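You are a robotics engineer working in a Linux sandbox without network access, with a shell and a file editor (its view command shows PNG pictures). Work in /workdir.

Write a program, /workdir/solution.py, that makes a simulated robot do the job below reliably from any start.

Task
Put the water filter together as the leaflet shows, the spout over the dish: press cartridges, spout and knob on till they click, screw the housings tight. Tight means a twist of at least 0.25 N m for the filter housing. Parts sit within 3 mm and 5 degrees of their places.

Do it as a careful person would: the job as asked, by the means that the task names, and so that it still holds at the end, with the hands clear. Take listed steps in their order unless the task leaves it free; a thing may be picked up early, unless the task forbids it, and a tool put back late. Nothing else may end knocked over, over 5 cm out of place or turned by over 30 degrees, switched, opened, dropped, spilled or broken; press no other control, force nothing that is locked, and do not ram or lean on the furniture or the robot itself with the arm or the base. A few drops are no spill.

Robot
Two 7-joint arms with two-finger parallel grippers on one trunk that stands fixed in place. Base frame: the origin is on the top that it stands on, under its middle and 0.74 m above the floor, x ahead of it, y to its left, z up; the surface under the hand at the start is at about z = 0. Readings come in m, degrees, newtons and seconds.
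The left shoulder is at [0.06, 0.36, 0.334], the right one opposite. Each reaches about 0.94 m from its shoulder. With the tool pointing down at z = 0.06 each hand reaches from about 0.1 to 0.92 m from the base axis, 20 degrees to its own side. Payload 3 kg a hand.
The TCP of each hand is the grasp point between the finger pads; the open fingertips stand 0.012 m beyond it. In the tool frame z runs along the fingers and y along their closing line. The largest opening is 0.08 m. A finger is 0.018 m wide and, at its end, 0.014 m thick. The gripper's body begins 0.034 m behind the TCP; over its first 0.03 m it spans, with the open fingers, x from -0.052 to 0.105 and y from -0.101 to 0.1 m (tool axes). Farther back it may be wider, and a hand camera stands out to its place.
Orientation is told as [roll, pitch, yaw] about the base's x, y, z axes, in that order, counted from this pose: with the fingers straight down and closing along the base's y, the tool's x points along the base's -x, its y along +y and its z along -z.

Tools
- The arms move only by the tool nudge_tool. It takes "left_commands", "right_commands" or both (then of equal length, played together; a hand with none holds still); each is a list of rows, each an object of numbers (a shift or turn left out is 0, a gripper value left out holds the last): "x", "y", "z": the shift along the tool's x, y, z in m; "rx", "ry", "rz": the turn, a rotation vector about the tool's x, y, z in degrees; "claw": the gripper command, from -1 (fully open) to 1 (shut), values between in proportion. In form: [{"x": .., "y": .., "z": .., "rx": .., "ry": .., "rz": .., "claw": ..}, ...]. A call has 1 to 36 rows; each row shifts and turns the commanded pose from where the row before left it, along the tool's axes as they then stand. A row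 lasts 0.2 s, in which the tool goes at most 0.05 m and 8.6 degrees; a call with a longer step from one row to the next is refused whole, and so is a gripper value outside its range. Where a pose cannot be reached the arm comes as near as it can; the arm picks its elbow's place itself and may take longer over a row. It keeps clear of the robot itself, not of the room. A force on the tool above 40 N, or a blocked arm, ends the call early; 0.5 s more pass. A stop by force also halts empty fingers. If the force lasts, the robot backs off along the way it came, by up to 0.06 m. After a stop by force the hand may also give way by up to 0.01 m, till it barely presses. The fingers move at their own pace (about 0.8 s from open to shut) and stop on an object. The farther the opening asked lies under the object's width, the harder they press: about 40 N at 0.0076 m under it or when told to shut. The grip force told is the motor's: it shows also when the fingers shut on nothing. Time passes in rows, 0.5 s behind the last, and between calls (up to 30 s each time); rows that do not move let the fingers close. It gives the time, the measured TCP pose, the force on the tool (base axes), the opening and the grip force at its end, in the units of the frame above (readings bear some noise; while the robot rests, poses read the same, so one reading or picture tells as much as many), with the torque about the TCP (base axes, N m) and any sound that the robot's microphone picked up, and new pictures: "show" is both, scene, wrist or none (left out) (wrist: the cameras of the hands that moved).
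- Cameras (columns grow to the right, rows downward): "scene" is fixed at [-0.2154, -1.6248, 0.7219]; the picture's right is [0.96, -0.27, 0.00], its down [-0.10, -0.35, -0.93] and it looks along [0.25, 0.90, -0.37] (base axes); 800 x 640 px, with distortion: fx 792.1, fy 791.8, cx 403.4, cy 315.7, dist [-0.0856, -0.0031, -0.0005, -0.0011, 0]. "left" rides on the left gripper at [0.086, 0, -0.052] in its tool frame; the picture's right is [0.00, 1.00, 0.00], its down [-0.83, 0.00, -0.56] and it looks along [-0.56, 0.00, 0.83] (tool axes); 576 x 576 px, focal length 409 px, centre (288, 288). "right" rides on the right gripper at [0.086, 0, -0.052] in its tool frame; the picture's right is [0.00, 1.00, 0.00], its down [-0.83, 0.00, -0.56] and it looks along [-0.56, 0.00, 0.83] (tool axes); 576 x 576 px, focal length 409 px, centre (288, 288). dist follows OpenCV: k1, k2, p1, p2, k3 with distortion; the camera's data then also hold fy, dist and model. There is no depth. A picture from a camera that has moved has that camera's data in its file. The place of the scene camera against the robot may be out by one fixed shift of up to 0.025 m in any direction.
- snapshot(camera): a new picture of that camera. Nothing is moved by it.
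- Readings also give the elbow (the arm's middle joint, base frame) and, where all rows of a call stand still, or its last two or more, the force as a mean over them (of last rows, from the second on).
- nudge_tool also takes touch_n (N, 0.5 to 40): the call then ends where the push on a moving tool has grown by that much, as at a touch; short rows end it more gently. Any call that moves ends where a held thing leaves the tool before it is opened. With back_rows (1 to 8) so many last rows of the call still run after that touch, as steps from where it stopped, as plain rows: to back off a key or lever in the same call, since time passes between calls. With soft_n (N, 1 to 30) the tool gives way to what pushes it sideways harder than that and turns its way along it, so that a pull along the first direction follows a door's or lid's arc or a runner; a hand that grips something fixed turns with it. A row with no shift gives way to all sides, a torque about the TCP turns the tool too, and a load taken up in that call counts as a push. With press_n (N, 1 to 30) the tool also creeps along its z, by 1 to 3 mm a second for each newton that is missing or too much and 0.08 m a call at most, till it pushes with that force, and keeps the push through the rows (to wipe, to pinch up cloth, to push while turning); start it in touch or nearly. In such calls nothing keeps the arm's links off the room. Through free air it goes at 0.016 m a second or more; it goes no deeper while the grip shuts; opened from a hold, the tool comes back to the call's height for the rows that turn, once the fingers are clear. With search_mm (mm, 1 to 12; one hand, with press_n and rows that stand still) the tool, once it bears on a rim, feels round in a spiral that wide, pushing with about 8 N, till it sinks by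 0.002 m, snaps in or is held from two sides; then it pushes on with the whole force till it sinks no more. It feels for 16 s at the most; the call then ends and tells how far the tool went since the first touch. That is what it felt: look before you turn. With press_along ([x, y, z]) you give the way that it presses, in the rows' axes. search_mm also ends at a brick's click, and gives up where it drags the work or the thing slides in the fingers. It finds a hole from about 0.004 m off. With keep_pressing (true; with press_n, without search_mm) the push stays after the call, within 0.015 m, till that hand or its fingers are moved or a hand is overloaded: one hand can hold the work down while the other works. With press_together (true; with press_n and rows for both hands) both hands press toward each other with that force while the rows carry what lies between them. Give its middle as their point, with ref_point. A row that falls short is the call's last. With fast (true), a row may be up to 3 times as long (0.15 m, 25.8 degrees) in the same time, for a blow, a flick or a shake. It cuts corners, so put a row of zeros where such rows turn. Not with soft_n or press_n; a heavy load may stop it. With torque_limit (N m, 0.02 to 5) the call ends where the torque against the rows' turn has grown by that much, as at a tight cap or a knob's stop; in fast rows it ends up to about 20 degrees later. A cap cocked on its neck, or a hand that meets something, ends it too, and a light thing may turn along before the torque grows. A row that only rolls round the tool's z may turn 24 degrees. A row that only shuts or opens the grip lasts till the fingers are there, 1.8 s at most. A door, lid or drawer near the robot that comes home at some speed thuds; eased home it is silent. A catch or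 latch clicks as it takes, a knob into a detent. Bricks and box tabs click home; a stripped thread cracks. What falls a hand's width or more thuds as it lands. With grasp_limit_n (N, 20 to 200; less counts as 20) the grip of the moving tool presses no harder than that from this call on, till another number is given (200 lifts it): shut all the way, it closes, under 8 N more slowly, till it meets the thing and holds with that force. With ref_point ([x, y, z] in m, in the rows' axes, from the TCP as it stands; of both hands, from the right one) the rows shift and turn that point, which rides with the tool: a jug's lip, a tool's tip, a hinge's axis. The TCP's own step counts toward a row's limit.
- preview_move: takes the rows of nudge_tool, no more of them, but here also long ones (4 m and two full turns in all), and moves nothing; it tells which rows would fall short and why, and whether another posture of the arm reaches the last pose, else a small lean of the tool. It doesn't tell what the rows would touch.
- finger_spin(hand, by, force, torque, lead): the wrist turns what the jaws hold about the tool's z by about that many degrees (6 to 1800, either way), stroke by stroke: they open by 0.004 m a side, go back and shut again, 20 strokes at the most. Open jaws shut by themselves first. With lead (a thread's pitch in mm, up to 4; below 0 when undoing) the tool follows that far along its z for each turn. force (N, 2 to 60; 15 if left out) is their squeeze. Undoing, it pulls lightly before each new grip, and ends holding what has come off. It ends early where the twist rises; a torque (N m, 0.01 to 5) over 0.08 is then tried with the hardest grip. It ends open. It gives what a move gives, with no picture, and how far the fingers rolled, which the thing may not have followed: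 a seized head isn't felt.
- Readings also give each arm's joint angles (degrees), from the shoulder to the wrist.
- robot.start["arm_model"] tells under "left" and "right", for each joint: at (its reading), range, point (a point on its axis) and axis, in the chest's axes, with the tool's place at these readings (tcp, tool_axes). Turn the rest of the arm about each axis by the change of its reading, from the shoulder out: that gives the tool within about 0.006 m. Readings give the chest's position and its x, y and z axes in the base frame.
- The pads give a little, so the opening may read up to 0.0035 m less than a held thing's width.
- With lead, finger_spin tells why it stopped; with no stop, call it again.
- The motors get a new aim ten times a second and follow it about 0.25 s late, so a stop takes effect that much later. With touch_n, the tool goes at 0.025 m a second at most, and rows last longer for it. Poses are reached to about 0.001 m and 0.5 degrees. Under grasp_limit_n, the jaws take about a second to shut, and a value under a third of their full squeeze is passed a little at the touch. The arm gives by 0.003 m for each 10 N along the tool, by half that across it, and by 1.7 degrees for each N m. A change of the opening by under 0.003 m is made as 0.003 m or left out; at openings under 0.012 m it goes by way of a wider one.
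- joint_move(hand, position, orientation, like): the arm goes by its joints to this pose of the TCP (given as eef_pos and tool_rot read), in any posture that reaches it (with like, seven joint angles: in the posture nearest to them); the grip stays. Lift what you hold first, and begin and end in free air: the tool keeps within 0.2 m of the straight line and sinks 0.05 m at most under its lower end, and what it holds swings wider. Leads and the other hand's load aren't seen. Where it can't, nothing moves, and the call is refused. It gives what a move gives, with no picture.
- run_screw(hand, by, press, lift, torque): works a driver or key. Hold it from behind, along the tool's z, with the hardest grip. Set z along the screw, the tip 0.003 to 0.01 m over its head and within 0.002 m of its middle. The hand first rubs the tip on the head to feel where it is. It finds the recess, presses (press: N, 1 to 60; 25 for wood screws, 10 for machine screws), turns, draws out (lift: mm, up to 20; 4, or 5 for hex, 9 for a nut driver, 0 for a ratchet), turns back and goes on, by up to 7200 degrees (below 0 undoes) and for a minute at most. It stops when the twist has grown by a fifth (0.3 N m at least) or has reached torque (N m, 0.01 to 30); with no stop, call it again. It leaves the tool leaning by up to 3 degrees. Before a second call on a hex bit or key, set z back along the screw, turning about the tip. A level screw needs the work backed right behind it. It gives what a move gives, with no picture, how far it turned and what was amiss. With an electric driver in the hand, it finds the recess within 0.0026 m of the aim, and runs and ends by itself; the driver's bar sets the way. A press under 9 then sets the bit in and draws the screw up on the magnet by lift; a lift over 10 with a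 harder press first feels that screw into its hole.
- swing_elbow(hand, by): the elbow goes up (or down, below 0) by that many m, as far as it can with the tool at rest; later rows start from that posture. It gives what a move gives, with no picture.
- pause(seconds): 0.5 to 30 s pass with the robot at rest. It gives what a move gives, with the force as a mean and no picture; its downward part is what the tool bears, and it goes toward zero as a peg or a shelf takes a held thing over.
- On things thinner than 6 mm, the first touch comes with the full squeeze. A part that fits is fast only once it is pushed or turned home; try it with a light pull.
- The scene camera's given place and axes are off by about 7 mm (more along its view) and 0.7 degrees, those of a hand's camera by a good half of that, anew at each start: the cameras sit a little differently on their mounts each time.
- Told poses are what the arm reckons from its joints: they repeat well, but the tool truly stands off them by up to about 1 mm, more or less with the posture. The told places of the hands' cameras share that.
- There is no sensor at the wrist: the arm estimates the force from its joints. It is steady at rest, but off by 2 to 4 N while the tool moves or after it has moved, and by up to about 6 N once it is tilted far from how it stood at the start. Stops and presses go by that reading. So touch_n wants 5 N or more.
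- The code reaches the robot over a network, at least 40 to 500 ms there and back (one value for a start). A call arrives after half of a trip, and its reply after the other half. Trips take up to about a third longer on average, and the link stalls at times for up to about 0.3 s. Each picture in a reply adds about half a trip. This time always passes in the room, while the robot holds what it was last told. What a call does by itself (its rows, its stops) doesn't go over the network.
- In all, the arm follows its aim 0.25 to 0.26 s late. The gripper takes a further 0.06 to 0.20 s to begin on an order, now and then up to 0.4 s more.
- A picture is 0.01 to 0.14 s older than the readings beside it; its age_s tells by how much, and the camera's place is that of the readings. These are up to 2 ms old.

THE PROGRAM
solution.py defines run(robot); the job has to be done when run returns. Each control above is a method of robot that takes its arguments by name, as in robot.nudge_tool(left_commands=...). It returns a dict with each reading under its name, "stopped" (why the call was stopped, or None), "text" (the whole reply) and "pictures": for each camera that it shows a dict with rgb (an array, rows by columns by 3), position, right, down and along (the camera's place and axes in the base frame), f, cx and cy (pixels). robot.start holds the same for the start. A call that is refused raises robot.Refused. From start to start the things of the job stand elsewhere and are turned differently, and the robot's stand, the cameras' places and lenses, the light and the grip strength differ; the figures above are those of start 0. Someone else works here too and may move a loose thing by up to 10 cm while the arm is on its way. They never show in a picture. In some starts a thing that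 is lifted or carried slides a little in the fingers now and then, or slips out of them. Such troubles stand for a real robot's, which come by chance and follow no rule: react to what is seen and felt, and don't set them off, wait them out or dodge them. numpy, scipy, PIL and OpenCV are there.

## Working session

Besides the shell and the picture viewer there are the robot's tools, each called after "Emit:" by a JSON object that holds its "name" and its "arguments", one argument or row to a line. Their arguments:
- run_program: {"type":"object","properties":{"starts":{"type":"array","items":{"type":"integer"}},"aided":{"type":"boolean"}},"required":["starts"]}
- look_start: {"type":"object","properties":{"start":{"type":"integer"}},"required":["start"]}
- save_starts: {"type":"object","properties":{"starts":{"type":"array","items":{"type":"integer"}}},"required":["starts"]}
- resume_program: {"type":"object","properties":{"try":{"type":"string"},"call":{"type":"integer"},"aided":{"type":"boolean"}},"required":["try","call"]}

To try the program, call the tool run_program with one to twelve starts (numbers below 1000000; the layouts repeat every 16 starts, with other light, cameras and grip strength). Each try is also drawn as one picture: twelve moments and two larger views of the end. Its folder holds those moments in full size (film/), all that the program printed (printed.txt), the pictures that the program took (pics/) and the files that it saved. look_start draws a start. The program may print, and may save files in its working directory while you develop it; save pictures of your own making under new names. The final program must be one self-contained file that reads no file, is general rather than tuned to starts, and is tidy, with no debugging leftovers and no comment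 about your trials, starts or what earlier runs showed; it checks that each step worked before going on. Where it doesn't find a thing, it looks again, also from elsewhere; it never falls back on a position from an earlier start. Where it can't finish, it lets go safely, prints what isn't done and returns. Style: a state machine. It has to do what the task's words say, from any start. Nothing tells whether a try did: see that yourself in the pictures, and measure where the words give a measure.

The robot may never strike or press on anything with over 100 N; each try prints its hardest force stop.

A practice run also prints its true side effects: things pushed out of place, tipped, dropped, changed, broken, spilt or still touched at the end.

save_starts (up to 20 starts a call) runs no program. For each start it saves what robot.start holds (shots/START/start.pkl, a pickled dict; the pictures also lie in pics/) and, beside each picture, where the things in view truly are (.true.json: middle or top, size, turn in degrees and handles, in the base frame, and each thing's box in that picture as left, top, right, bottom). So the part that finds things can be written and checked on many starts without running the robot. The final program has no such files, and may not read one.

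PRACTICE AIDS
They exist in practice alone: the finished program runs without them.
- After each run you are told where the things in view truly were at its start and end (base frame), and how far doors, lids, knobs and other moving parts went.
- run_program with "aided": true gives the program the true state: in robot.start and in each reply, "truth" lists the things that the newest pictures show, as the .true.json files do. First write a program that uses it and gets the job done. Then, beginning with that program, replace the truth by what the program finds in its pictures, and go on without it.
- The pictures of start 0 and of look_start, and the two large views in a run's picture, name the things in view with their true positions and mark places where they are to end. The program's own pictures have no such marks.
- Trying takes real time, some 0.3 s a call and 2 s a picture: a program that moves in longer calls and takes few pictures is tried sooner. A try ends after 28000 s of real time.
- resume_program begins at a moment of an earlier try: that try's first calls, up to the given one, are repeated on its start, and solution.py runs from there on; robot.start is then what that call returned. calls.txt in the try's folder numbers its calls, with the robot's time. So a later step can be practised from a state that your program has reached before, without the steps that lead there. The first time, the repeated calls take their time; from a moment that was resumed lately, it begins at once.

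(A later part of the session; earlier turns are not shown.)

```bash
cd /workdir; cat src/60_arm.py src/62_routes.py src/64_grips.py
```

```text
# ---------------------------------------------------------------------------
# One arm: its body, its readings and its moves.
# ---------------------------------------------------------------------------
class Halt(Exception):
    """A move didn't go as planned; the text tells how."""


PALM = np.vstack([
    balls_at((-0.012, 0.012), np.linspace(-0.095, 0.095, 11), -0.042, 0.011),
    balls_at(0, np.linspace(-0.08, 0.08, 5), -0.075, 0.031), balls_at(0, (-0.065, 0.065), -0.128, 0.034),
    [(-0.04, 0, -0.064, 0.022), (0.094, 0, -0.064, 0.026), (0.06, 0, -0.08, 0.015)],
    balls_at(0, 0, (-0.13, -0.17, -0.21, -0.25), 0.05)])
FINGER_BALLS = np.vstack([
    balls_at((-0.008, 0.008), (0.001, 0.013), 0.011, 0.001), balls_at((-0.004, 0.004), (0.005, 0.009), 0.006, 0.005),
    [(0, 0.007, -0.003, 0.009), (0, 0.01, -0.014, 0.01), (0, 0.014, -0.026, 0.013)]])
LINK_BALLS = {
    2: np.array([(0, 0, -0.1, 0.065), (0.0825, 0.055, 0, 0.065)]),
    3: np.array([(0, 0, 0.05, 0.065), (-0.0825, 0.09, 0, 0.065)]),
    4: np.array([(0, 0, -0.23, 0.065), (0, 0.05, -0.16, 0.05), (0, 0.08, -0.08, 0.04), (0, 0.07, 0, 0.055)]),
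    5: np.array([(0, 0, 0, 0.058), (0.05, 0.01, 0, 0.055)])}

BODY_GUARD = np.vstack([balls_at(0, (-0.055, 0, 0.055), -0.055, 0.157), balls_at(0, 0, (-0.14, -0.2), 0.16), [(0.086, 0, -0.052, 0.118)]])


def near_body(tools):
    """Whether the hand is nearer to an arm's column than the robot allows."""
    x, y, z, room = np.moveaxis(carry_balls(tools, BODY_GUARD), -1, 0)
    return ((np.hypot(x - 0.06, np.abs(y) - 0.36) < room) & (z < 0.45)).any(-1)


def hand_balls(width):
    finger = FINGER_BALLS + [0, width / 2, 0, 0]
    return np.vstack([finger, finger * [1, -1, 1, 1], PALM])


class Arm:
    def __init__(self, robot, hand):
        self.robot, self.hand, self.side = robot, hand, 1 if hand == "left" else -1
        self.chain = Chain(robot.start["arm_model"][hand], np.array(robot.start["chest position"]))
        self.camera, self.clicks = Camera(), 0
        self.park = shift(0.25, 0.72 * self.side, 0.46) @ turn(2, 50 * self.side) @ TOOL_DOWN
        self.read(robot.start)

    def read(self, reply):
        rotation = Rotation.from_euler("xyz", reply[f"{self.hand}_tool_rot"], degrees=True).as_matrix()
        self.pose = make_pose(reply[f"{self.hand}_eef_pos"], rotation) @ TOOL_DOWN
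        self.posture = self.chain.posture(np.array(reply[f"{self.hand}_joint angles"]))
        self.width = reply[f"{self.hand}_width"]
        self.clicks += "snap" in reply.get("text", "")
        return reply

    @property
    def parked(self):
        return length(origin(self.pose) - origin(self.park)) < 0.05

    def easiest(self, pose):
        postures = self.chain.solve(pose)
        return postures[self.chain.strain(postures).argmin()]

    def link_balls(self, postures):
        frames = self.chain.frames(postures)
        return np.concatenate([carry_balls(frames[..., i, :, :], balls) for i, balls in LINK_BALLS.items()], -2)

    def rows(self, poses):
        steps = invert(np.concatenate([self.pose[None], poses[:-1]])) @ poses
        numbers = np.hstack([origin(steps), np.degrees(turn_between(np.eye(4), steps))])
        return [dict(zip(("x", "y", "z", "rx", "ry", "rz"), row)) for row in numbers.tolist()]

    def nudge(self, rows, **options):
        return self.read(self.robot.nudge_tool(**{f"{self.hand}_commands": rows}, **options))

    def in_reach(self, poses, *onward):
        """Asks the robot whether the arm can follow the poses without meeting its own body."""
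        marks = np.unique(np.linspace(0, len(poses) - 1, 24).round().astype(int))
        reply = self.robot.preview_move(**{f"{self.hand}_commands": self.rows(np.array([*poses[marks], *onward]))})
        return "every row is in reach" in reply["text"]

    def travel(self, poses, exactly=True):
        rows = self.rows(poses) + [{}, {}]
        for first in range(0, len(rows), 36):
            reply = self.nudge(rows[first:first + 36])
            if reply["stopped"]:
                raise Halt(reply["stopped"])
        if exactly and differ(self.pose, poses[-1], 0.012, 3.5):
            raise Halt("the arm fell short")

    def go(self, pose, step=0.03):
        self.travel(line(self.pose, pose, step))

    def rise(self, height):
        self.go(moved(self.pose, height * UP))

    def follow(self, route, *onward):
        """Takes the route, after making sure that the arm can go on to the poses behind it."""
        for leg in route.legs:
            last = leg is route.legs[-1]
            if last and route.hop is not None:
                self.hop(self.chain.tool(route.hop), route.hop)
            if not self.in_reach(leg, *onward * last):
                raise Halt("the way is out of reach")
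            self.travel(leg)

    def hop(self, pose, posture):
        """Changes to another posture, high above the table."""
        angles = Rotation.from_matrix((pose @ TOOL_DOWN)[:3, :3]).as_euler("xyz", degrees=True)
        reply = self.read(self.robot.joint_move(hand=self.hand, position=origin(pose).tolist(), orientation=angles.tolist(),
                                                like=self.chain.readings(posture).tolist()))
        if reply["stopped"]:
            raise Halt(reply["stopped"])

    def feel(self, pose, step=0.01, force=7):
        """Moves to the pose or until the hand meets something. Returns how far it fell short."""
        step = max(step, length(origin(pose) - origin(self.pose)) / 30)
        self.nudge(self.rows(line(self.pose, pose, step)), touch_n=force)
        return float(length(origin(pose) - origin(self.pose)))

    def press(self, force, **options):
        """Presses straight down. Returns the robot's report."""
        return self.nudge([{}] * 8, press_n=force, press_along=(-UP @ self.pose[:3, :3]).tolist(), **options)["text"]

    def grip(self, width):
        self.nudge([{"claw": float(np.clip(1 - width / 0.04, -1, 1))}, {}])

    def holds(self, width):
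        return self.width > 0.002 and abs(self.width - width) < 0.0045

    def look(self):
        picture = self.robot.snapshot(camera=self.hand)["pictures"][self.hand]
        return View(picture, self.camera, self.pose, self.width)
# ---------------------------------------------------------------------------
# Routes: up, round the shoulder and down again, as low as is safe.
# ---------------------------------------------------------------------------
LEVELS = (0.0, 0.16, 0.24, 0.33, 0.43)
APPROACH, RETREAT = 0.06, 0.05


@dataclass
class Route:
    """Legs are rows of poses. A posture between two legs is taken by a move of the joints."""
    legs: list
    posture: np.ndarray
    cost: float
    hop: np.ndarray = None


def backed(tool, distance):
    return tool @ shift(z=-distance)


def raised(pose, level):
    return moved(pose, np.maximum(0.0, level - pose[..., 2, 3:]) * UP)


def in_the_open(pose, level):
    """The pose raised to the level, and drawn away from a shoulder that it is near."""
    wrist = (origin(pose) - 0.1 * pose[..., :3, 2]) * [1, 1, 0]
    away = wrist - [0.06, 0, 0] - np.copysign([0, 0.36, 0], wrist)
    return moved(raised(pose, level), np.maximum(0.0, 0.3 - length(away))[..., None] * unit(unit(away) + [0.5, 0, 0]))


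def heading_and_lean(pose):
    rotation = Rotation.from_matrix((pose @ TOOL_DOWN)[:3, :3])
    heading = 2 * math.atan2(*rotation.as_quat()[2:])
    return heading, (Rotation.from_rotvec(-heading * UP) * rotation).as_rotvec()


def arc(start, end, centre, swing, count):
    """Poses that go round the centre while the tool's heading changes by the swing."""
    share = np.linspace(0, 1, count + 1)[1:]
    first, last = (complex(*(origin(pose) - centre)[:2]) for pose in (start, end))
    flat = (abs(first) + share * (abs(last) - abs(first))) * np.exp(1j * (np.angle(first) + share * np.angle(last / first)))
    (heading, lean), (_, last_lean) = heading_and_lean(start), heading_and_lean(end)
    leans = make_pose(np.zeros((count, 3)), Rotation.from_rotvec(lean + share[:, None] * (last_lean - lean)).as_matrix())
    return (shift(centre[0] + flat.real, centre[1] + flat.imag, start[2, 3] + share * (end[2, 3] - start[2, 3]))
            @ spin(2, heading + share * swing) @ leans @ TOOL_DOWN)


def straight(start, end, count):
    return moved(start, np.linspace(0, 1, count + 1)[1:, None] * (origin(end) - origin(start)))


def thinned(start, poses):
    """As few of the poses as the longest rows allow."""
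    kept = [start]
    for pose, following in zip(poses, poses[1:]):
        if length(origin(following) - origin(kept[-1])) > 0.046 or length(turn_between(kept[-1], following)) > 0.14:
            kept.append(pose)
    return polyline(kept + [poses[-1]], 0.047, 8.2)


def follow_clear(arm, posture, paths, balls, solids, margins, wanted=-1.0):
    """Follows each path from the posture.

    Returns the postures and a cost: infinite where the arm leaves its range or comes
    nearer to the solids than the margins, else growing as it comes nearer than is wanted.
    """
    postures = arm.chain.follow(np.broadcast_to(posture, paths.shape[:-3] + (7,)), paths)
    slack = arm.chain.slack(postures).min(-1)
    good = (slack > min(3.0, arm.chain.slack(np.asarray(posture)).min() - 1)) & (postures[..., 3].max(-1) < -0.5)
    good &= ~near_body(paths[:, 2:]).any(-1)
    costs = np.full(len(paths), np.inf)
    if good.any():
        gaps = clearance(solids, carry_balls(paths[good], balls)).min(-1)
        link_gaps = clearance(solids, arm.link_balls(postures[good])).min(-1)
        clear = (gaps > margins) & (link_gaps > np.minimum(link_gaps[:, :1] - 0.005, 0))
        costs[good] = np.where(clear, 60 * np.maximum(wanted - np.minimum(gaps, link_gaps), 0), np.inf).sum(-1)
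    return postures, costs


def find_route(arm, start, posture, entry, end, balls, solids):
    """A way from the start to the entry from which the arm can go on straight to the end, or None."""
    swing = wrap(heading_and_lean(entry)[0] - heading_and_lean(start)[0])
    first_gap = clearance(solids, carry_balls(start, balls)).min()
    lowest = min(start[2, 3], entry[2, 3])
    levels = [level for level in LEVELS if level == 0 or level > lowest]
    for swing in (swing, swing - math.copysign(2 * np.pi, swing)):
        count = 3 + math.ceil(max(abs(swing) / 0.12, length(origin(entry) - origin(start)) / 0.025,
                                  length(turn_between(start, entry)) / 0.1))
        tops = [(in_the_open(start, level), in_the_open(entry, level)) for level in levels]
        paths = np.stack([np.concatenate([
            straight(start, leaving, 7), arc(leaving, coming, arm.chain.shoulder, swing, count),
            straight(coming, entry, 7), straight(entry, end, 3), straight(end, backed(end, RETREAT), 2)]) for leaving, coming in tops])
        margins = np.repeat([min(first_gap, 0) - 0.002, 0.002, 0, -1], [7, count, 7, 5])
        postures, costs = follow_clear(arm, posture, paths, balls, solids, margins, np.repeat([-1, 0.02, -1], [7, count, 12]))
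        costs += arm.chain.strain(postures[:, -5:]).max(1) + 2 * np.array(levels) + 0.15 * abs(swing)
        best = costs.argmin()
        if np.isfinite(costs[best]):
            corners = [start, *paths[best, [6, 6 + count]]]
            legs = [thinned(corner, leg) for corner, leg in zip(corners, np.split(paths[best, :-5], [7, 7 + count]))]
            return Route([np.concatenate(legs)], postures[best, -3], costs[best])
    return None


def find_hop(arm, start, posture, entry, end, balls, solids):
    """A way that takes the best posture for the end high above the table, or None."""
    leaving, coming = in_the_open(start, LEVELS[-1]), in_the_open(entry, LEVELS[-1])
    first_gap = clearance(solids, carry_balls(start, balls)).min()
    if follow_clear(arm, posture, straight(start, leaving, 10)[None], balls, solids, min(first_gap, 0) - 0.002)[1][0]:
        return None
    postures = arm.chain.solve(end)
    strains = arm.chain.strain(postures)
    best = np.argsort(strains)[:min(8, np.isfinite(strains).sum())]
    if not len(best):
        return None
    back = np.concatenate([[end, backed(end, RETREAT), end], straight(end, entry, 3), straight(entry, coming, 10)])
    tops, blocked = follow_clear(arm, postures[best], np.stack([back] * len(best)), balls, solids, np.repeat([-1, 0], [6, 10]))
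    if blocked.all():
        return None
    i = blocked.argmin()
    return Route([line(start, leaving, 0.045), line(coming, entry, 0.045)], postures[best[i]], strains[best[i]] + 2.0, tops[i, -1])
# ---------------------------------------------------------------------------
# The ways to hold each part.
# ---------------------------------------------------------------------------
@dataclass(eq=False)
class Grip:
    """The tool's pose in the part's frame and the width it holds, and whether the part can be fitted or stood up so."""
    tool: np.ndarray
    width: float
    cost: float
    fits: bool = False
    stands: bool = True

    @property
    def openings(self):
        return min(self.width + 0.022, 0.08), self.width + 0.009


def both_ways(place, tilt, width, cost, fits=False, azimuth=0):
    """Two grips at a place, the hand leaning by the tilt toward -x, with the camera toward the foot or away from it."""
    tool = turn(2, azimuth) @ shift(*place) @ turn(1, -tilt) @ TOOL_DOWN
    return [Grip(tool, width, cost, fits), Grip(tool @ turn(2, 180), width, cost + 0.3 * (tilt > 40), fits)]


def side_grips(shape, heights, tilts, width, lift=0.002, cost=0.0, azimuth=0):
    """Grips across a lying part that leave the palm clear of it; the first height and tilt are the best."""
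    grips = [grip for i, z in enumerate(heights) for tilt in tilts for grip in both_ways(
        (-lift, 0, z), tilt, width, cost + 0.15 * i + abs(tilt - tilts[0]) / 120, azimuth=azimuth)]
    return [grip for grip in grips if clearance(shape.solids, carry_balls(grip.tool, PALM)).min() > -0.002]


RING_WALL = (0.0265, 0.004)


def ring_grips():
    """Across the ring's wall, the fingertips just clear of the table."""
    return [grip for tilt, z in ((0, 0.016), (12, 0.0175), (25, 0.0165), (40, 0.0168)) for side in ((1, -1) if tilt else (1,))
            for grip in both_ways((0, RING_WALL[0], z), side * tilt, 0.005, tilt / 10, tilt < 20)]


def spout_grips():
    """From the top when it stands; across the collar, the tube or the hook when it lies on either side."""
    grips = both_ways((-0.002, 0, 0.125), 0, 0.008, 0, True)
    for azimuth in (90, -90):
        grips += side_grips(SPOUT, [0.02], (90, 110, 70), 0.026, 0.003, 1.0, azimuth)
        for lift in (0.002, 0.0075, 0.0105):
            grips += side_grips(SPOUT, (0.09, 0.105, 0.072, 0.054), (80, 70, 90), 0.008, lift, 40 * lift, azimuth)
            for bend in (30, 60, 90, 120, 150):
                round_the_hook = shift(-0.028, 0, 0.118) @ turn(1, -bend) @ shift(0.028)
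                grips += [Grip(round_the_hook @ grip.tool, grip.width, grip.cost + 1.5 + bend / 100, stands=False)
                          for grip in both_ways((-lift, 0, 0), 90, 0.008, 40 * lift, azimuth=azimuth)]
    return grips


def cylinder_grips(shape):
    width, top = 2 * shape.radius, shape.height
    if shape in (DISH, KNOB):
        low = 0.0215 if shape is DISH else 0.017
        grips = [grip for tilt in (0, 10, 20, 32, 45, 58)
                 for grip in both_ways((0, 0, max(low, tilt / 2300) + (tilt > 0) * 0.002), tilt, width, tilt / 30, tilt < 40)]
        return grips + side_grips(shape, [top / 2], (90, 70, 110, 45, 135), width, 0.003, 1.0) + [
            Grip(shape.flipped @ grip.tool, width, grip.cost + 1) for grip in grips]
    if shape is HOUSING:
        grips = both_ways((0, 0, top - 0.006), 0, width - 0.001, 0, True)[:1]
    else:
        grips = (both_ways((0, 0, top - 0.0335), 0, width, 0, True)[:1] + both_ways((0, 0, top - 0.018), 0, width, 1.5, True)[:1]
                 + both_ways((0, 0, top - 0.018), 20, width, 2, True))
    heights = (top - 0.016, top - 0.03, top / 2, 0.03, 0.016)
    return grips + side_grips(shape, heights, (48, 60, 75, 90, 105, 120, 132), width)


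GRIPS = {RING: ring_grips(), SPOUT: spout_grips(), **{shape: cylinder_grips(shape) for shape in [HOUSING, DISH, KNOB] + CARTRIDGES}}
```

```bash
cd /workdir; cat src/55_world.py src/45_shapes.py
```

```text
# ---------------------------------------------------------------------------
# What is known of the table.
# ---------------------------------------------------------------------------
ON_ITS_SUPPORT = (0.01, 0.01, 1e-5, 1e-4, 1e-4, 0.3)
ANY_WAY = (0.01, 0.01, 0.008, 0.2, 0.2, 0.3)


@dataclass(eq=False)
class Seat:
    """A part's place on the base.

    The part is lowered from hover above the height where it is let go, and has
    passed every rim that it could stick on once it is less than entered above it.
    """
    step: int
    shape: Shape
    place: tuple
    hover: float
    entered: float
    let_go: float = 0.0


def seats(cartridges):
    """The seats in the leaflet's order, given the cartridge for each neck."""
    return ([Seat(1, RING, (*neck, DECK), 0.03, 0.002, 0.0195) for neck in NECKS]
            + [Seat(2, shape, (*neck, DECK), 0.04, 0.0145) for shape, neck in zip(cartridges, NECKS)]
            + [Seat(3, HOUSING, (*neck, 0.038), 0.095, 0.0115) for neck in NECKS]
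            + [Seat(4, DISH, (*RECESS, 0.022), 0.045, 0.004), Seat(5, SPOUT, (*SPOUT_POST, DECK), 0.04, 0.012),
               Seat(6, KNOB, (*KNOB_POST, DECK), 0.035, 0.008)])


def respun(pose):
    """A round part's pose, turned about its axis so that its -x points up as far as it can."""
    return pose if abs(pose[2, 2]) > 0.95 else pose @ spin(2, math.atan2(-pose[2, 1], -pose[2, 0]))


class Thing:
    """Its pose is None while it isn't known where it is; seat is set once it is fitted."""

    def __init__(self, shape):
        self.shape, self.seat, self.set_aside = shape, None, 0
        self.put(None)

    def put(self, pose):
        self.pose = pose
        self.solids = [] if pose is None else [solid.placed(pose) for solid in self.shape.solids]

    @property
    def middle(self):
        return carry(self.pose, self.shape.middle[None])[0]


def colours_at(view, points):
    return np.stack([sample(view.balanced[..., i], view.project(points)) for i in range(3)], -1)


def surface(view, shape, pose, solids, heights):
    """The colours on the flank of a round part at these heights, or None where they aren't in view."""
    eye = carry(invert(pose), origin(view.pose)[None])[0]
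    z, angle = grid(heights, math.atan2(eye[1], eye[0]) + np.radians(np.arange(-45, 46, 1.5)))
    points = carry(pose, np.stack([shape.radius * np.cos(angle), shape.radius * np.sin(angle), z], -1))
    if np.hypot(*eye[:2]) < 0.55 * length(eye - shape.middle) or not view.shows(points, solids).all():
        return None
    return np.log(colours_at(view, points) + 10).reshape(len(heights), -1, 3).mean(0)


def band_evidence(view, shape, pose, solids):
    """Above zero where the wide band, which marks the open end, is at the foot."""
    zone = np.arange(0.011, 0.015 if shape is HOUSING else 0.0175, 0.001)
    strips = [surface(view, shape, pose, solids, heights)
              for heights in (zone, zone + 0.012, shape.height - zone, shape.height - zone - 0.012)]
    if any(strip is None for strip in strips):
        return 0.0
    if shape is HOUSING:
        foot, head = ((a - b).mean(0) @ shape.mix for a, b in (strips[:2], strips[2:]))
        return float(np.clip((foot - head) / 0.1, -1, 1))
    ribs = [strip.mean(1) - cv2.GaussianBlur(strip.mean(1), (1, 0), 0, sigmaY=4).ravel() for strip in strips]
    foot, head = (((a - b) ** 2).mean() for a, b in (ribs[:2], ribs[2:]))
    return float((foot - head) / (foot + head + 2e-5))


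def face_evidence(view, shape, pose, solids):
    """Above zero where the end face in view looks as it should: slots in a dish's head, a hole in the others' foot."""
    eye = carry(invert(pose), origin(view.pose)[None])[0]
    head = eye[2] > 0
    spots = np.vstack([circle(0, 0, shape.height * head, shape.radius * share, 16) for share in (0.1, 0.2, 0.55, 0.65)])
    points = carry(pose, spots)
    if unit(eye - spots[0])[2] * (1 if head else -1) < 0.5 or not view.shows(points, solids).all():
        return 0.0
    grey = np.log(sample(view.channel(GREY), view.project(points)) + 10)
    marked = grey.std() / 0.06 if shape is DISH else (grey[32:].mean() - grey[:32].mean()) / 0.1
    return float(np.clip(marked - 1, -1, 1)) * (1 if head == (shape is DISH) else -1)


class World:
    def __init__(self):
        self.base, self.leaflet, self.rest = Thing(BASE), Thing(LEAFLET), Thing(REST)
        self.parts = [Thing(shape) for shape in [RING] * 3 + [HOUSING] * 3 + [KNOB] + CARTRIDGES + [DISH, SPOUT]]
        self.things = [self.base, self.leaflet, self.rest] + self.parts
        self.seats = seats(CARTRIDGES)

    def solids(self, *without):
        return TRUNK + [solid for thing in self.things if thing not in without for solid in thing.solids]

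    def bounds(self):
        """The table, the wall behind it, and the work places to either side, whose things aren't looked at."""
        if self.base.pose is None:
            return [TABLE]
        x, y, _ = self.base.middle
        return [TABLE, box((x + 0.37, 2), (-2, 2), (0, 2)), box((-0.1, 1), (y + 0.68, 2), (0, 0.3)), box((-0.1, 1), (-2, y - 0.68), (0, 0.3))]

    def loose(self):
        return [part for part in self.parts if part.seat is None and part.pose is not None]

    def open_seats(self):
        return [seat for seat in self.seats if all(part.seat is not seat for part in self.parts)]

    def seats_for(self, part):
        """The open seats that take the part, the nearest first."""
        return sorted((seat for seat in self.open_seats() if seat.shape is part.shape),
                      key=lambda seat: length(origin(self.seat_pose(seat)) - part.middle))

    def seat_pose(self, seat):
        return self.base.pose @ shift(*seat.place)

    def stuck_on(self, part):
        """The open seat whose neck a ring has slipped over, or None."""
        if part.shape is not RING or carry(part.pose, circle(0, 0, 0, RING.radius))[:, 2].max() > NECK_TOP - 0.0015:
            return None
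        seat = self.seats_for(part)[0]
        return seat if length((origin(self.seat_pose(seat)) - part.middle)[:2]) < 0.006 else None

    def due(self):
        """The loose parts of the first step that isn't finished."""
        step = self.open_seats()[0].step
        return [part for part in self.loose() if self.seats_for(part)[0].step == step]

    def ghosts(self, part):
        """The solids of all parts that may be fitted before this one, at their seats."""
        last = self.seats_for(part)[0].step if part else self.seats[-1].step
        return [solid.placed(self.seat_pose(seat)) for seat in self.open_seats()
                if seat.step <= last and not (part and self.seats_for(part) == [seat]) for solid in seat.shape.solids]

    def fit(self, thing, pose, views, freedom=ON_ITS_SUPPORT, search=0.006):
        """Fits the thing to the nearest views that show it. Returns the pose and the share borne out."""
        others = self.solids(thing)
        corners = carry(pose, np.vstack([solid.corners for solid in thing.shape.solids]))
        worth = [view.shows(corners, []).mean() / length(origin(view.pose) - corners.mean(0)) for view in views]
        best = [views[i] for i in np.argsort(worth)[::-1][:6] if worth[i] > 0]
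        return fit(thing.shape, pose, best, others, freedom, search=search)

    def overlap(self, part, pose):
        """How deep the part would stand in other things."""
        return -clearance(self.solids(part) + [TABLE], carry_balls(pose, part.shape.balls)).min()

    def refit(self, thing, pose, views):
        """Fits the thing on its support; where that is poorly borne out, also from places round the given one."""
        found = [self.fit(thing, pose, views)]
        if found[0][1] < 0.6:
            found += [self.fit(thing, moved(pose, offset), views, search=0.004) for offset in circle(0, 0, 0, 0.006, 6)]
        return max(found, key=lambda entry: entry[1] + 0.05 * (entry is found[0]))

    def settle(self, thing, pose, views):
        """Fits the thing flat on its support; where it can't lie so, or hardly looks so, also raised and leaning."""
        flat, support = self.refit(thing, pose, views)
        room = thing not in self.parts or self.overlap(thing, flat) < 0.004
        if room and (support > (0.8 if thing.shape is RING else 0.5) or thing not in self.parts):
            return flat, support
        starts = [moved(flat, rise * UP) for rise in (0, 0.006)]
        if thing.shape is RING:
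            starts += [moved(turn(2, heading) @ RING.leaning(25), origin(pose)) for heading in range(0, 360, 45)]
            starts.append(moved(pose, (NECK_TOP - DECK) * UP))
        free, better = max((self.fit(thing, start, views, ANY_WAY) for start in starts), key=lambda found: found[1])
        sunk = max(0, -clearance([TABLE], carry_balls(free, thing.shape.balls)).min())
        return (moved(free, sunk * UP), better) if better > support + (0.15 if room else 0) else (flat, support)

    def orient(self, part, views):
        """Turns the model of a round part end for end where the pictures show it so. Returns the evidence."""
        if part.shape in (RING, SPOUT):
            return 1.0
        tests = [band_evidence] * (part.shape.height > 0.05) + [face_evidence] * (part.shape is not HOUSING)
        others = self.solids(part)
        votes = [(test(view, part.shape, part.pose, others), length(origin(view.pose) - part.middle))
                 for view in views for test in tests]
        evidence = sum(vote * (0.4 / distance) ** 2 for vote, distance in votes)
        if evidence < -0.2:
            part.put(part.pose @ part.shape.flipped)
        return evidence

    def find_base(self, views):
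        """Finds the base, and with it how the cameras sit."""
        guesses = Search(views, TRUNK, (0.15, -0.45), (0.7, 0.45), 0.005).guesses(BASE, shift(), BASE.lies[0][1], 1)
        pose, support = calibrate(views, guesses[0][1], TRUNK)
        self.base.put(pose if support > 0.3 else None)

    def read_labels(self, views):
        """Gives each neck the cartridge that has its label's colour."""
        colours = []
        for x, y in LABELS:
            points = carry(self.base.pose, np.stack(grid(x + np.array([-0.004, 0.004]), y + np.linspace(-0.018, 0.018, 5), [DECK]), -1))
            colours.append(np.median(np.vstack(
                [colours_at(view, points[view.shows(points, self.solids(self.base))]) for view in views]), 0))
        order = max(itertools.permutations(CARTRIDGES), key=lambda shapes: sum(
            colour @ shape.mix for colour, shape in zip(colours, shapes)))
        self.seats = seats(order)

    def search(self, views):
        """Looks for the things whose place isn't known."""
        for thing in self.things[1:]:
            for height in (0, DECK) if thing in self.parts else (0,):
                if thing.pose is None:
                    self.look_for(thing, views, height)
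                    if thing.pose is not None and thing in self.parts:
                        self.orient(thing, views)

    def look_for(self, thing, views, height):
        low, high = ((-0.08, -0.2), (0.08, 0.2)) if height else ((-0.45, -0.5), (0.36, 0.62))
        hiding = self.solids(self.base) if height else self.solids()
        if thing.shape is SPOUT:
            hiding = [solid for solid in hiding if solid.high[2] > 0.012]
        search = Search(views, hiding, origin(self.base.pose)[:2] + low, origin(self.base.pose)[:2] + high)
        guesses = [guess for lie, headings in thing.shape.lies
                   for guess in search.guesses(thing.shape, shift(z=height) @ lie, headings, 3)
                   if thing not in self.parts or self.overlap(thing, guess[1]) < 0.014]
        guesses.sort(key=lambda guess: -guess[0])
        found = []
        for score, pose in guesses[:4]:
            if score > max(0.3, guesses[0][0] - 0.2):
                pose, support = self.settle(thing, pose, views)
                found.append((score + support / 2, support, pose))
        if found:
            _, support, pose = max(found, key=lambda entry: entry[0])
            if support > 0.35:
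                thing.put(pose)
# ---------------------------------------------------------------------------
# The things on the table. A part's frame lies in the middle of the end that
# goes down when it is fitted, with z up along its axis.
# ---------------------------------------------------------------------------
DECK, NECK_TOP = 0.030, 0.0525
NECKS = [(0.008, y) for y in (0.140, 0.055, -0.030)]
LABELS = [(-0.041, y) for _, y in NECKS]
RECESS, SPOUT_POST, KNOB_POST = (-0.021, -0.102), (0.034, -0.102), (0.020, -0.158)
UPRIGHT = np.eye(4)
MIXES = {"red": (1, -0.5, -0.5), "green": (-0.5, 1, -0.5), "blue": (-1, 0, 1), "wood": (1, 0, -1),
         "white": GREY, "black": tuple(-share for share in GREY), "busy": GREY}

TABLE = box((-1, 2), (-2, 2), (-1, 0))
TRUNK = [post(0, 0, 0, 0.04, 0.054), box((-0.11, 0.035), (-0.035, 0.035), (0.03, 0.125)),
         rod((-0.02, 0, 0.1), (-0.18, 0, 0.8), 0.025)]
for shoulder_y in (0.36, -0.36):
    TRUNK += [post(0.06, shoulder_y, 0, 0.14, 0.075), post(0.06, shoulder_y, 0.14, 0.22, 0.062),
              post(0.06, shoulder_y, 0.22, 0.40, 0.1), rod((0.06, shoulder_y, 0.32), (0.1, shoulder_y * 0.65, 0.32), 0.075),
              box((-0.1, 0.07), (shoulder_y - 0.1, shoulder_y + 0.1), (0, 0.015)),
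              box((-0.09, 0.06), (shoulder_y - 0.08, shoulder_y + 0.08), (0, 0.1))]


def rectangle(x, y, z, half_x, half_y):
    return [(x + i * half_x, y + j * half_y, z) for i, j in ((-1, -1), (1, -1), (1, 1), (-1, 1))]


def chamfered(radius, height, foot, head):
    """The profile of a cylinder whose rims are cut back by so much."""
    return [(0, 0), (radius - foot, 0), (radius, foot), (radius, height - head), (radius - head, height), (0, height)]


class Shape:
    """What a thing looks like: its colour cue, its solids and the ways it can lie (pose, headings)."""

    def __init__(self, name, cue, solids, lies):
        self.name, self.cue, self.solids, self.lies = name, cue, solids, lies
        self.mix, self.signed, self.shiny = MIXES[cue], cue not in ("busy", "white"), False
        self.contrast, self.tolerance = 6 if cue in ("black", "busy") else 10, 0.0006
        corners = np.vstack([solid.corners for solid in solids])
        self.middle = (corners.min(0) + corners.max(0)) / 2

    def creases(self, eye):
        """The lines in view that lie within the outline."""
        return []


class Fixture(Shape):
    """A shape whose outline is a fixed set of lines."""

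    def __init__(self, name, cue, solids, headings, lines, inside, outside):
        super().__init__(name, cue, solids, [(UPRIGHT, headings)])
        self.signed, self.lines = False, joined(lines)
        self.inside, self.outside = joined(inside)[0], joined(outside)[0]

    def probes(self, lie):
        """Points that bear the shape's cue, and points round it that don't."""
        return self.inside, self.outside

    def outline(self, eye):
        return self.lines


class Round(Shape):
    """A turned shape.

    Its profile runs in (radius, z) from the inside of its foot outward, up and inward.
    Seams are circles that show on its flank; plate is the radius of one on its top.
    """

    def __init__(self, name, cue, profile, rolls=True, seams=(), plate=None):
        self.profile, self.seams, self.plate = np.array(profile, float), seams, plate
        self.radius, self.height = self.profile.max(0).tolist()
        self.flipped = shift(z=self.height) @ turn(0, 180)
        self.lying = shift(z=self.radius) @ turn(1, 90) @ shift(z=-self.height / 2)
        super().__init__(name, cue, [post(0, 0, 0, self.height, self.radius)],
                         [(UPRIGHT, [0])] + [(self.lying, range(0, 180, 10))] * rolls)
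        size = min(self.radius, self.height / 2)
        spread = circle(0, 0, 0, self.radius - size, 1 if size == self.radius else 24)
        levels = np.linspace(size, self.height - size, 1 + math.ceil((self.height - 2 * size) / size * 1.5))
        self.balls = np.array([(x, y, z, size) for x, y, _ in spread for z in levels])

    def leaning(self, degrees):
        """The pose in which it leans by that much on one of its rims."""
        pose = turn(1, degrees)
        return moved(pose, -carry(pose, self.solids[0].corners)[:, 2].min() * UP)

    def probes(self, lie):
        floor = lie[2, 3] - (self.radius if lie[2, 2] < 0.5 else 0)
        if lie[2, 2] < 0.5:
            inside = [trace(rectangle(0, 0, self.radius, self.height / 2 - 0.004, self.radius * share), 0.008)
                      for share in (0.2, 0.75)]
            outside = [trace(rectangle(0, 0, self.radius, self.height / 2 + 0.009, self.radius + 0.007), 0.008)]
        elif self.profile[0, 0] > 0:
            inside = [trace(circle(0, 0, self.height, self.radius - 0.0025), 0.006)]
            outside = [trace(circle(0, 0, self.height, self.radius + step), 0.01) for step in (-0.013, 0.008)]
        else:
            inside = [trace(circle(0, 0, z, self.radius * share), 0.008)
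                      for z, share in ((self.height, 0.3), (self.height, 0.75), (self.height / 2, 0.6))]
            outside = [trace(circle(0, 0, self.height, self.radius + 0.008), 0.008)]
        return joined(inside)[0] + floor * UP, joined(outside)[0] + floor * UP

    @cached_property
    def outward(self):
        return circle(0, 0, 0, 1, max(24, round(1600 * self.radius)))

    def outline(self, eye):
        """The rims and flanks that part the faces turned to the eye from the others."""
        out, lines = self.outward, []
        radii, heights = self.profile.T
        facing = ((out @ eye - radii[:-1, None]) * np.diff(heights)[:, None]
                  - ((eye[2] - heights[:-1]) * np.diff(radii))[:, None]) > 0
        for i in range(int(radii[0] == 0), len(facing)):
            if not (self.plate and eye[2] > self.height and heights[i] == self.height):
                way = facing[i - 1].astype(int) - facing[i]
                lines.append(((out * radii[i] + UP * heights[i])[way != 0], (np.cross(UP, out) * way[:, None])[way != 0]))
            if heights[i + 1] - heights[i] > 0.004 and np.hypot(*eye[:2]) > radii[i] * 1.05:
                for side in (1, -1):
                    angle = math.atan2(eye[1], eye[0]) + side * math.acos(radii[i] / np.hypot(*eye[:2]))
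                    ends = [(radii[i] * math.cos(angle), radii[i] * math.sin(angle), z) for z in heights[i:i + 2]]
                    lines.append(trace(ends[::-side], 0.003, closed=False))
        return joined(lines)

    def creases(self, eye):
        out = self.outward
        front = out[out @ eye > self.radius]
        lines = [(front * radius + UP * z, np.cross(UP, front)) for radius, z in self.seams
                 if 0.003 < z < self.height - 0.003 or (eye[2] - z) * (z - self.height / 2) > 0]
        if self.plate and eye[2] > self.height:
            lines += [(out * self.plate + UP * self.height, np.cross(UP, out))] * 2
        return lines


class Spout(Shape):
    """A collar and a bent tube; the hook points along -x."""

    def __init__(self):
        self.radius, self.height, self.gauge = 0.013, 0.15, 0.004
        bend = np.radians(np.arange(0, 181, 30))
        arc = np.stack([0.028 * (np.cos(bend) - 1), 0 * bend, 0.118 + 0.028 * np.sin(bend)], -1)
        self.spine = np.vstack([[0, 0, 0.04], arc, [-0.056, 0, 0.108]])
        self.collar = Round("collar", "busy", chamfered(self.radius, 0.04, 0.0005, 0.0015))
        fine = np.radians(np.arange(0, 181, 5))
        self.tube = trace(np.vstack([self.spine[0], np.stack(
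            [0.028 * (np.cos(fine) - 1), 0 * fine, 0.118 + 0.028 * np.sin(fine)], -1), self.spine[-1]]), 0.003, False)
        lying = [shift(-0.075, 0, 0.013) @ turn(1, 93.6) @ turn(2, side) for side in (90, -90)]
        super().__init__("spout", "busy", self.collar.solids + [rod(a, b, 0.0045) for a, b in zip(self.spine, self.spine[1:])],
                         [(lie, range(0, 360, 5)) for lie in lying] + [(UPRIGHT, range(0, 360, 15))])
        self.shiny, self.tolerance = True, 0.001
        self.balls = np.vstack([self.collar.balls, np.insert(self.tube[0][::3], 3, self.gauge, 1)])

    def probes(self, lie):
        points, along = (column[::3] for column in self.tube)
        across = np.cross(along, [0, 1, 0]) if lie[2, 2] < 0.5 else np.array([0, 1, 0])
        collar = np.array([(x, 0, z) for x in (-0.007, 0.007) for z in (0.005, 0.015, 0.025, 0.035)])
        outside = [points + 0.013 * across, points - 0.013 * across, collar * [3.2, 1, 1]]
        return carry(lie, np.vstack([points, collar])), carry(lie, np.vstack(outside))

    def outline(self, eye):
        points, along = self.tube
        across = unit(np.cross(along, eye - points)) * self.gauge
        clear = np.abs((unit(eye - points) * along).sum(1)) < 0.93
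        return joined([self.collar.outline(eye)] + [((points + side * across)[clear], -side * along[clear]) for side in (1, -1)])


def on_leaflet(*spots):
    """Points of the leaflet's slanted face, given across it and up it."""
    return [(up * 0.5, across, up * 0.866) for across, up in spots]


BASE = Fixture(
    "base", "white",
    [box((-0.058, 0.058), (-0.185, 0.185), (0, DECK)), box((-0.013, 0.013), (-0.208, 0.208), (0, 0.007)),
     post(*SPOUT_POST, DECK, 0.0503, 0.006), post(*KNOB_POST, DECK, 0.044, 0.005)]
    + [post(*neck, DECK, NECK_TOP, 0.0235) for neck in NECKS],
    range(-60, 61, 2),
    [trace(rectangle(0, 0, DECK, 0.058, 0.185), 0.008), trace(circle(*RECESS, DECK, 0.0293, 72), 0.006)]
    + [trace(rectangle(*label, DECK, 0.0097, 0.025), 0.006) for label in LABELS]
    + [trace(circle(*neck, NECK_TOP, 0.020, 72), 0.005) for neck in NECKS],
    [trace(rectangle(0, 0, DECK, 0.05, 0.177), 0.03)], [trace(rectangle(0, 0, DECK, 0.07, 0.2), 0.03)])
RULES = ([trace(on_leaflet((-0.202, up), (0.202, up)), 0.012, False) for up in (0.001, 0.010, 0.097, 0.185)]
         + [trace(on_leaflet((y, 0.010), (y, 0.185)), 0.012, False) for y in (-0.21, -0.202, -0.0675, 0.0675, 0.202, 0.21)])
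LEAFLET = Fixture(
    "leaflet", "busy", [Solid([(x, y, z) for y in (-0.21, 0.21) for x, z in ((0, 0), (0.153, 0.265), (0.193, 0))])],
    range(-45, 46, 1), RULES, RULES + [trace(on_leaflet((-0.19, 0.045), (0.19, 0.045)), 0.012, False)],
    [trace([(-0.014, -0.21, 0), (-0.014, 0.21, 0)], 0.012, False)]
    + [trace(on_leaflet((y, 0), (y, 0.15)), 0.012, False) for y in (-0.225, 0.225)])
REST = Fixture(
    "spout rest", "wood", [box((-0.045, 0.045), (-0.035, 0.035), (0, 0.008)), box((-0.025, 0.025), (-0.006, 0.006), (0, 0.028))],
    range(0, 180, 6), [trace(rectangle(0, 0, 0.008, 0.045, 0.035), 0.005)],
    [trace(rectangle(0, 0, 0.008, 0.04, 0.03), 0.01)], [trace(rectangle(0, 0, 0.008, 0.051, 0.041), 0.01)])

RING = Round("seal ring", "red", [(0.0249, 0), (0.0293, 0), (0.0293, 0.008), (0.0249, 0.008), (0.0249, 0)], rolls=False)
CARTRIDGES = [Round(f"{colour} cartridge", colour, chamfered(0.0171, 0.085, 0.0008, 0.0006), seams=[(0.0167, 0.0004), (0.0167, 0.0847)])
              for colour in ("white", "black", "green")]
HOUSING = Round("housing", "blue", chamfered(0.0282, 0.098, 0.0001, 0.0022), seams=[(0.028, 0.016), (0.028, 0.09)])
DISH = Round("dish", "busy", chamfered(0.028, 0.02, 0.001, 0.001), plate=0.0253)
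KNOB = Round("knob", "blue", chamfered(0.0145, 0.026, 0.0002, 0.002))
SPOUT = Spout()
```

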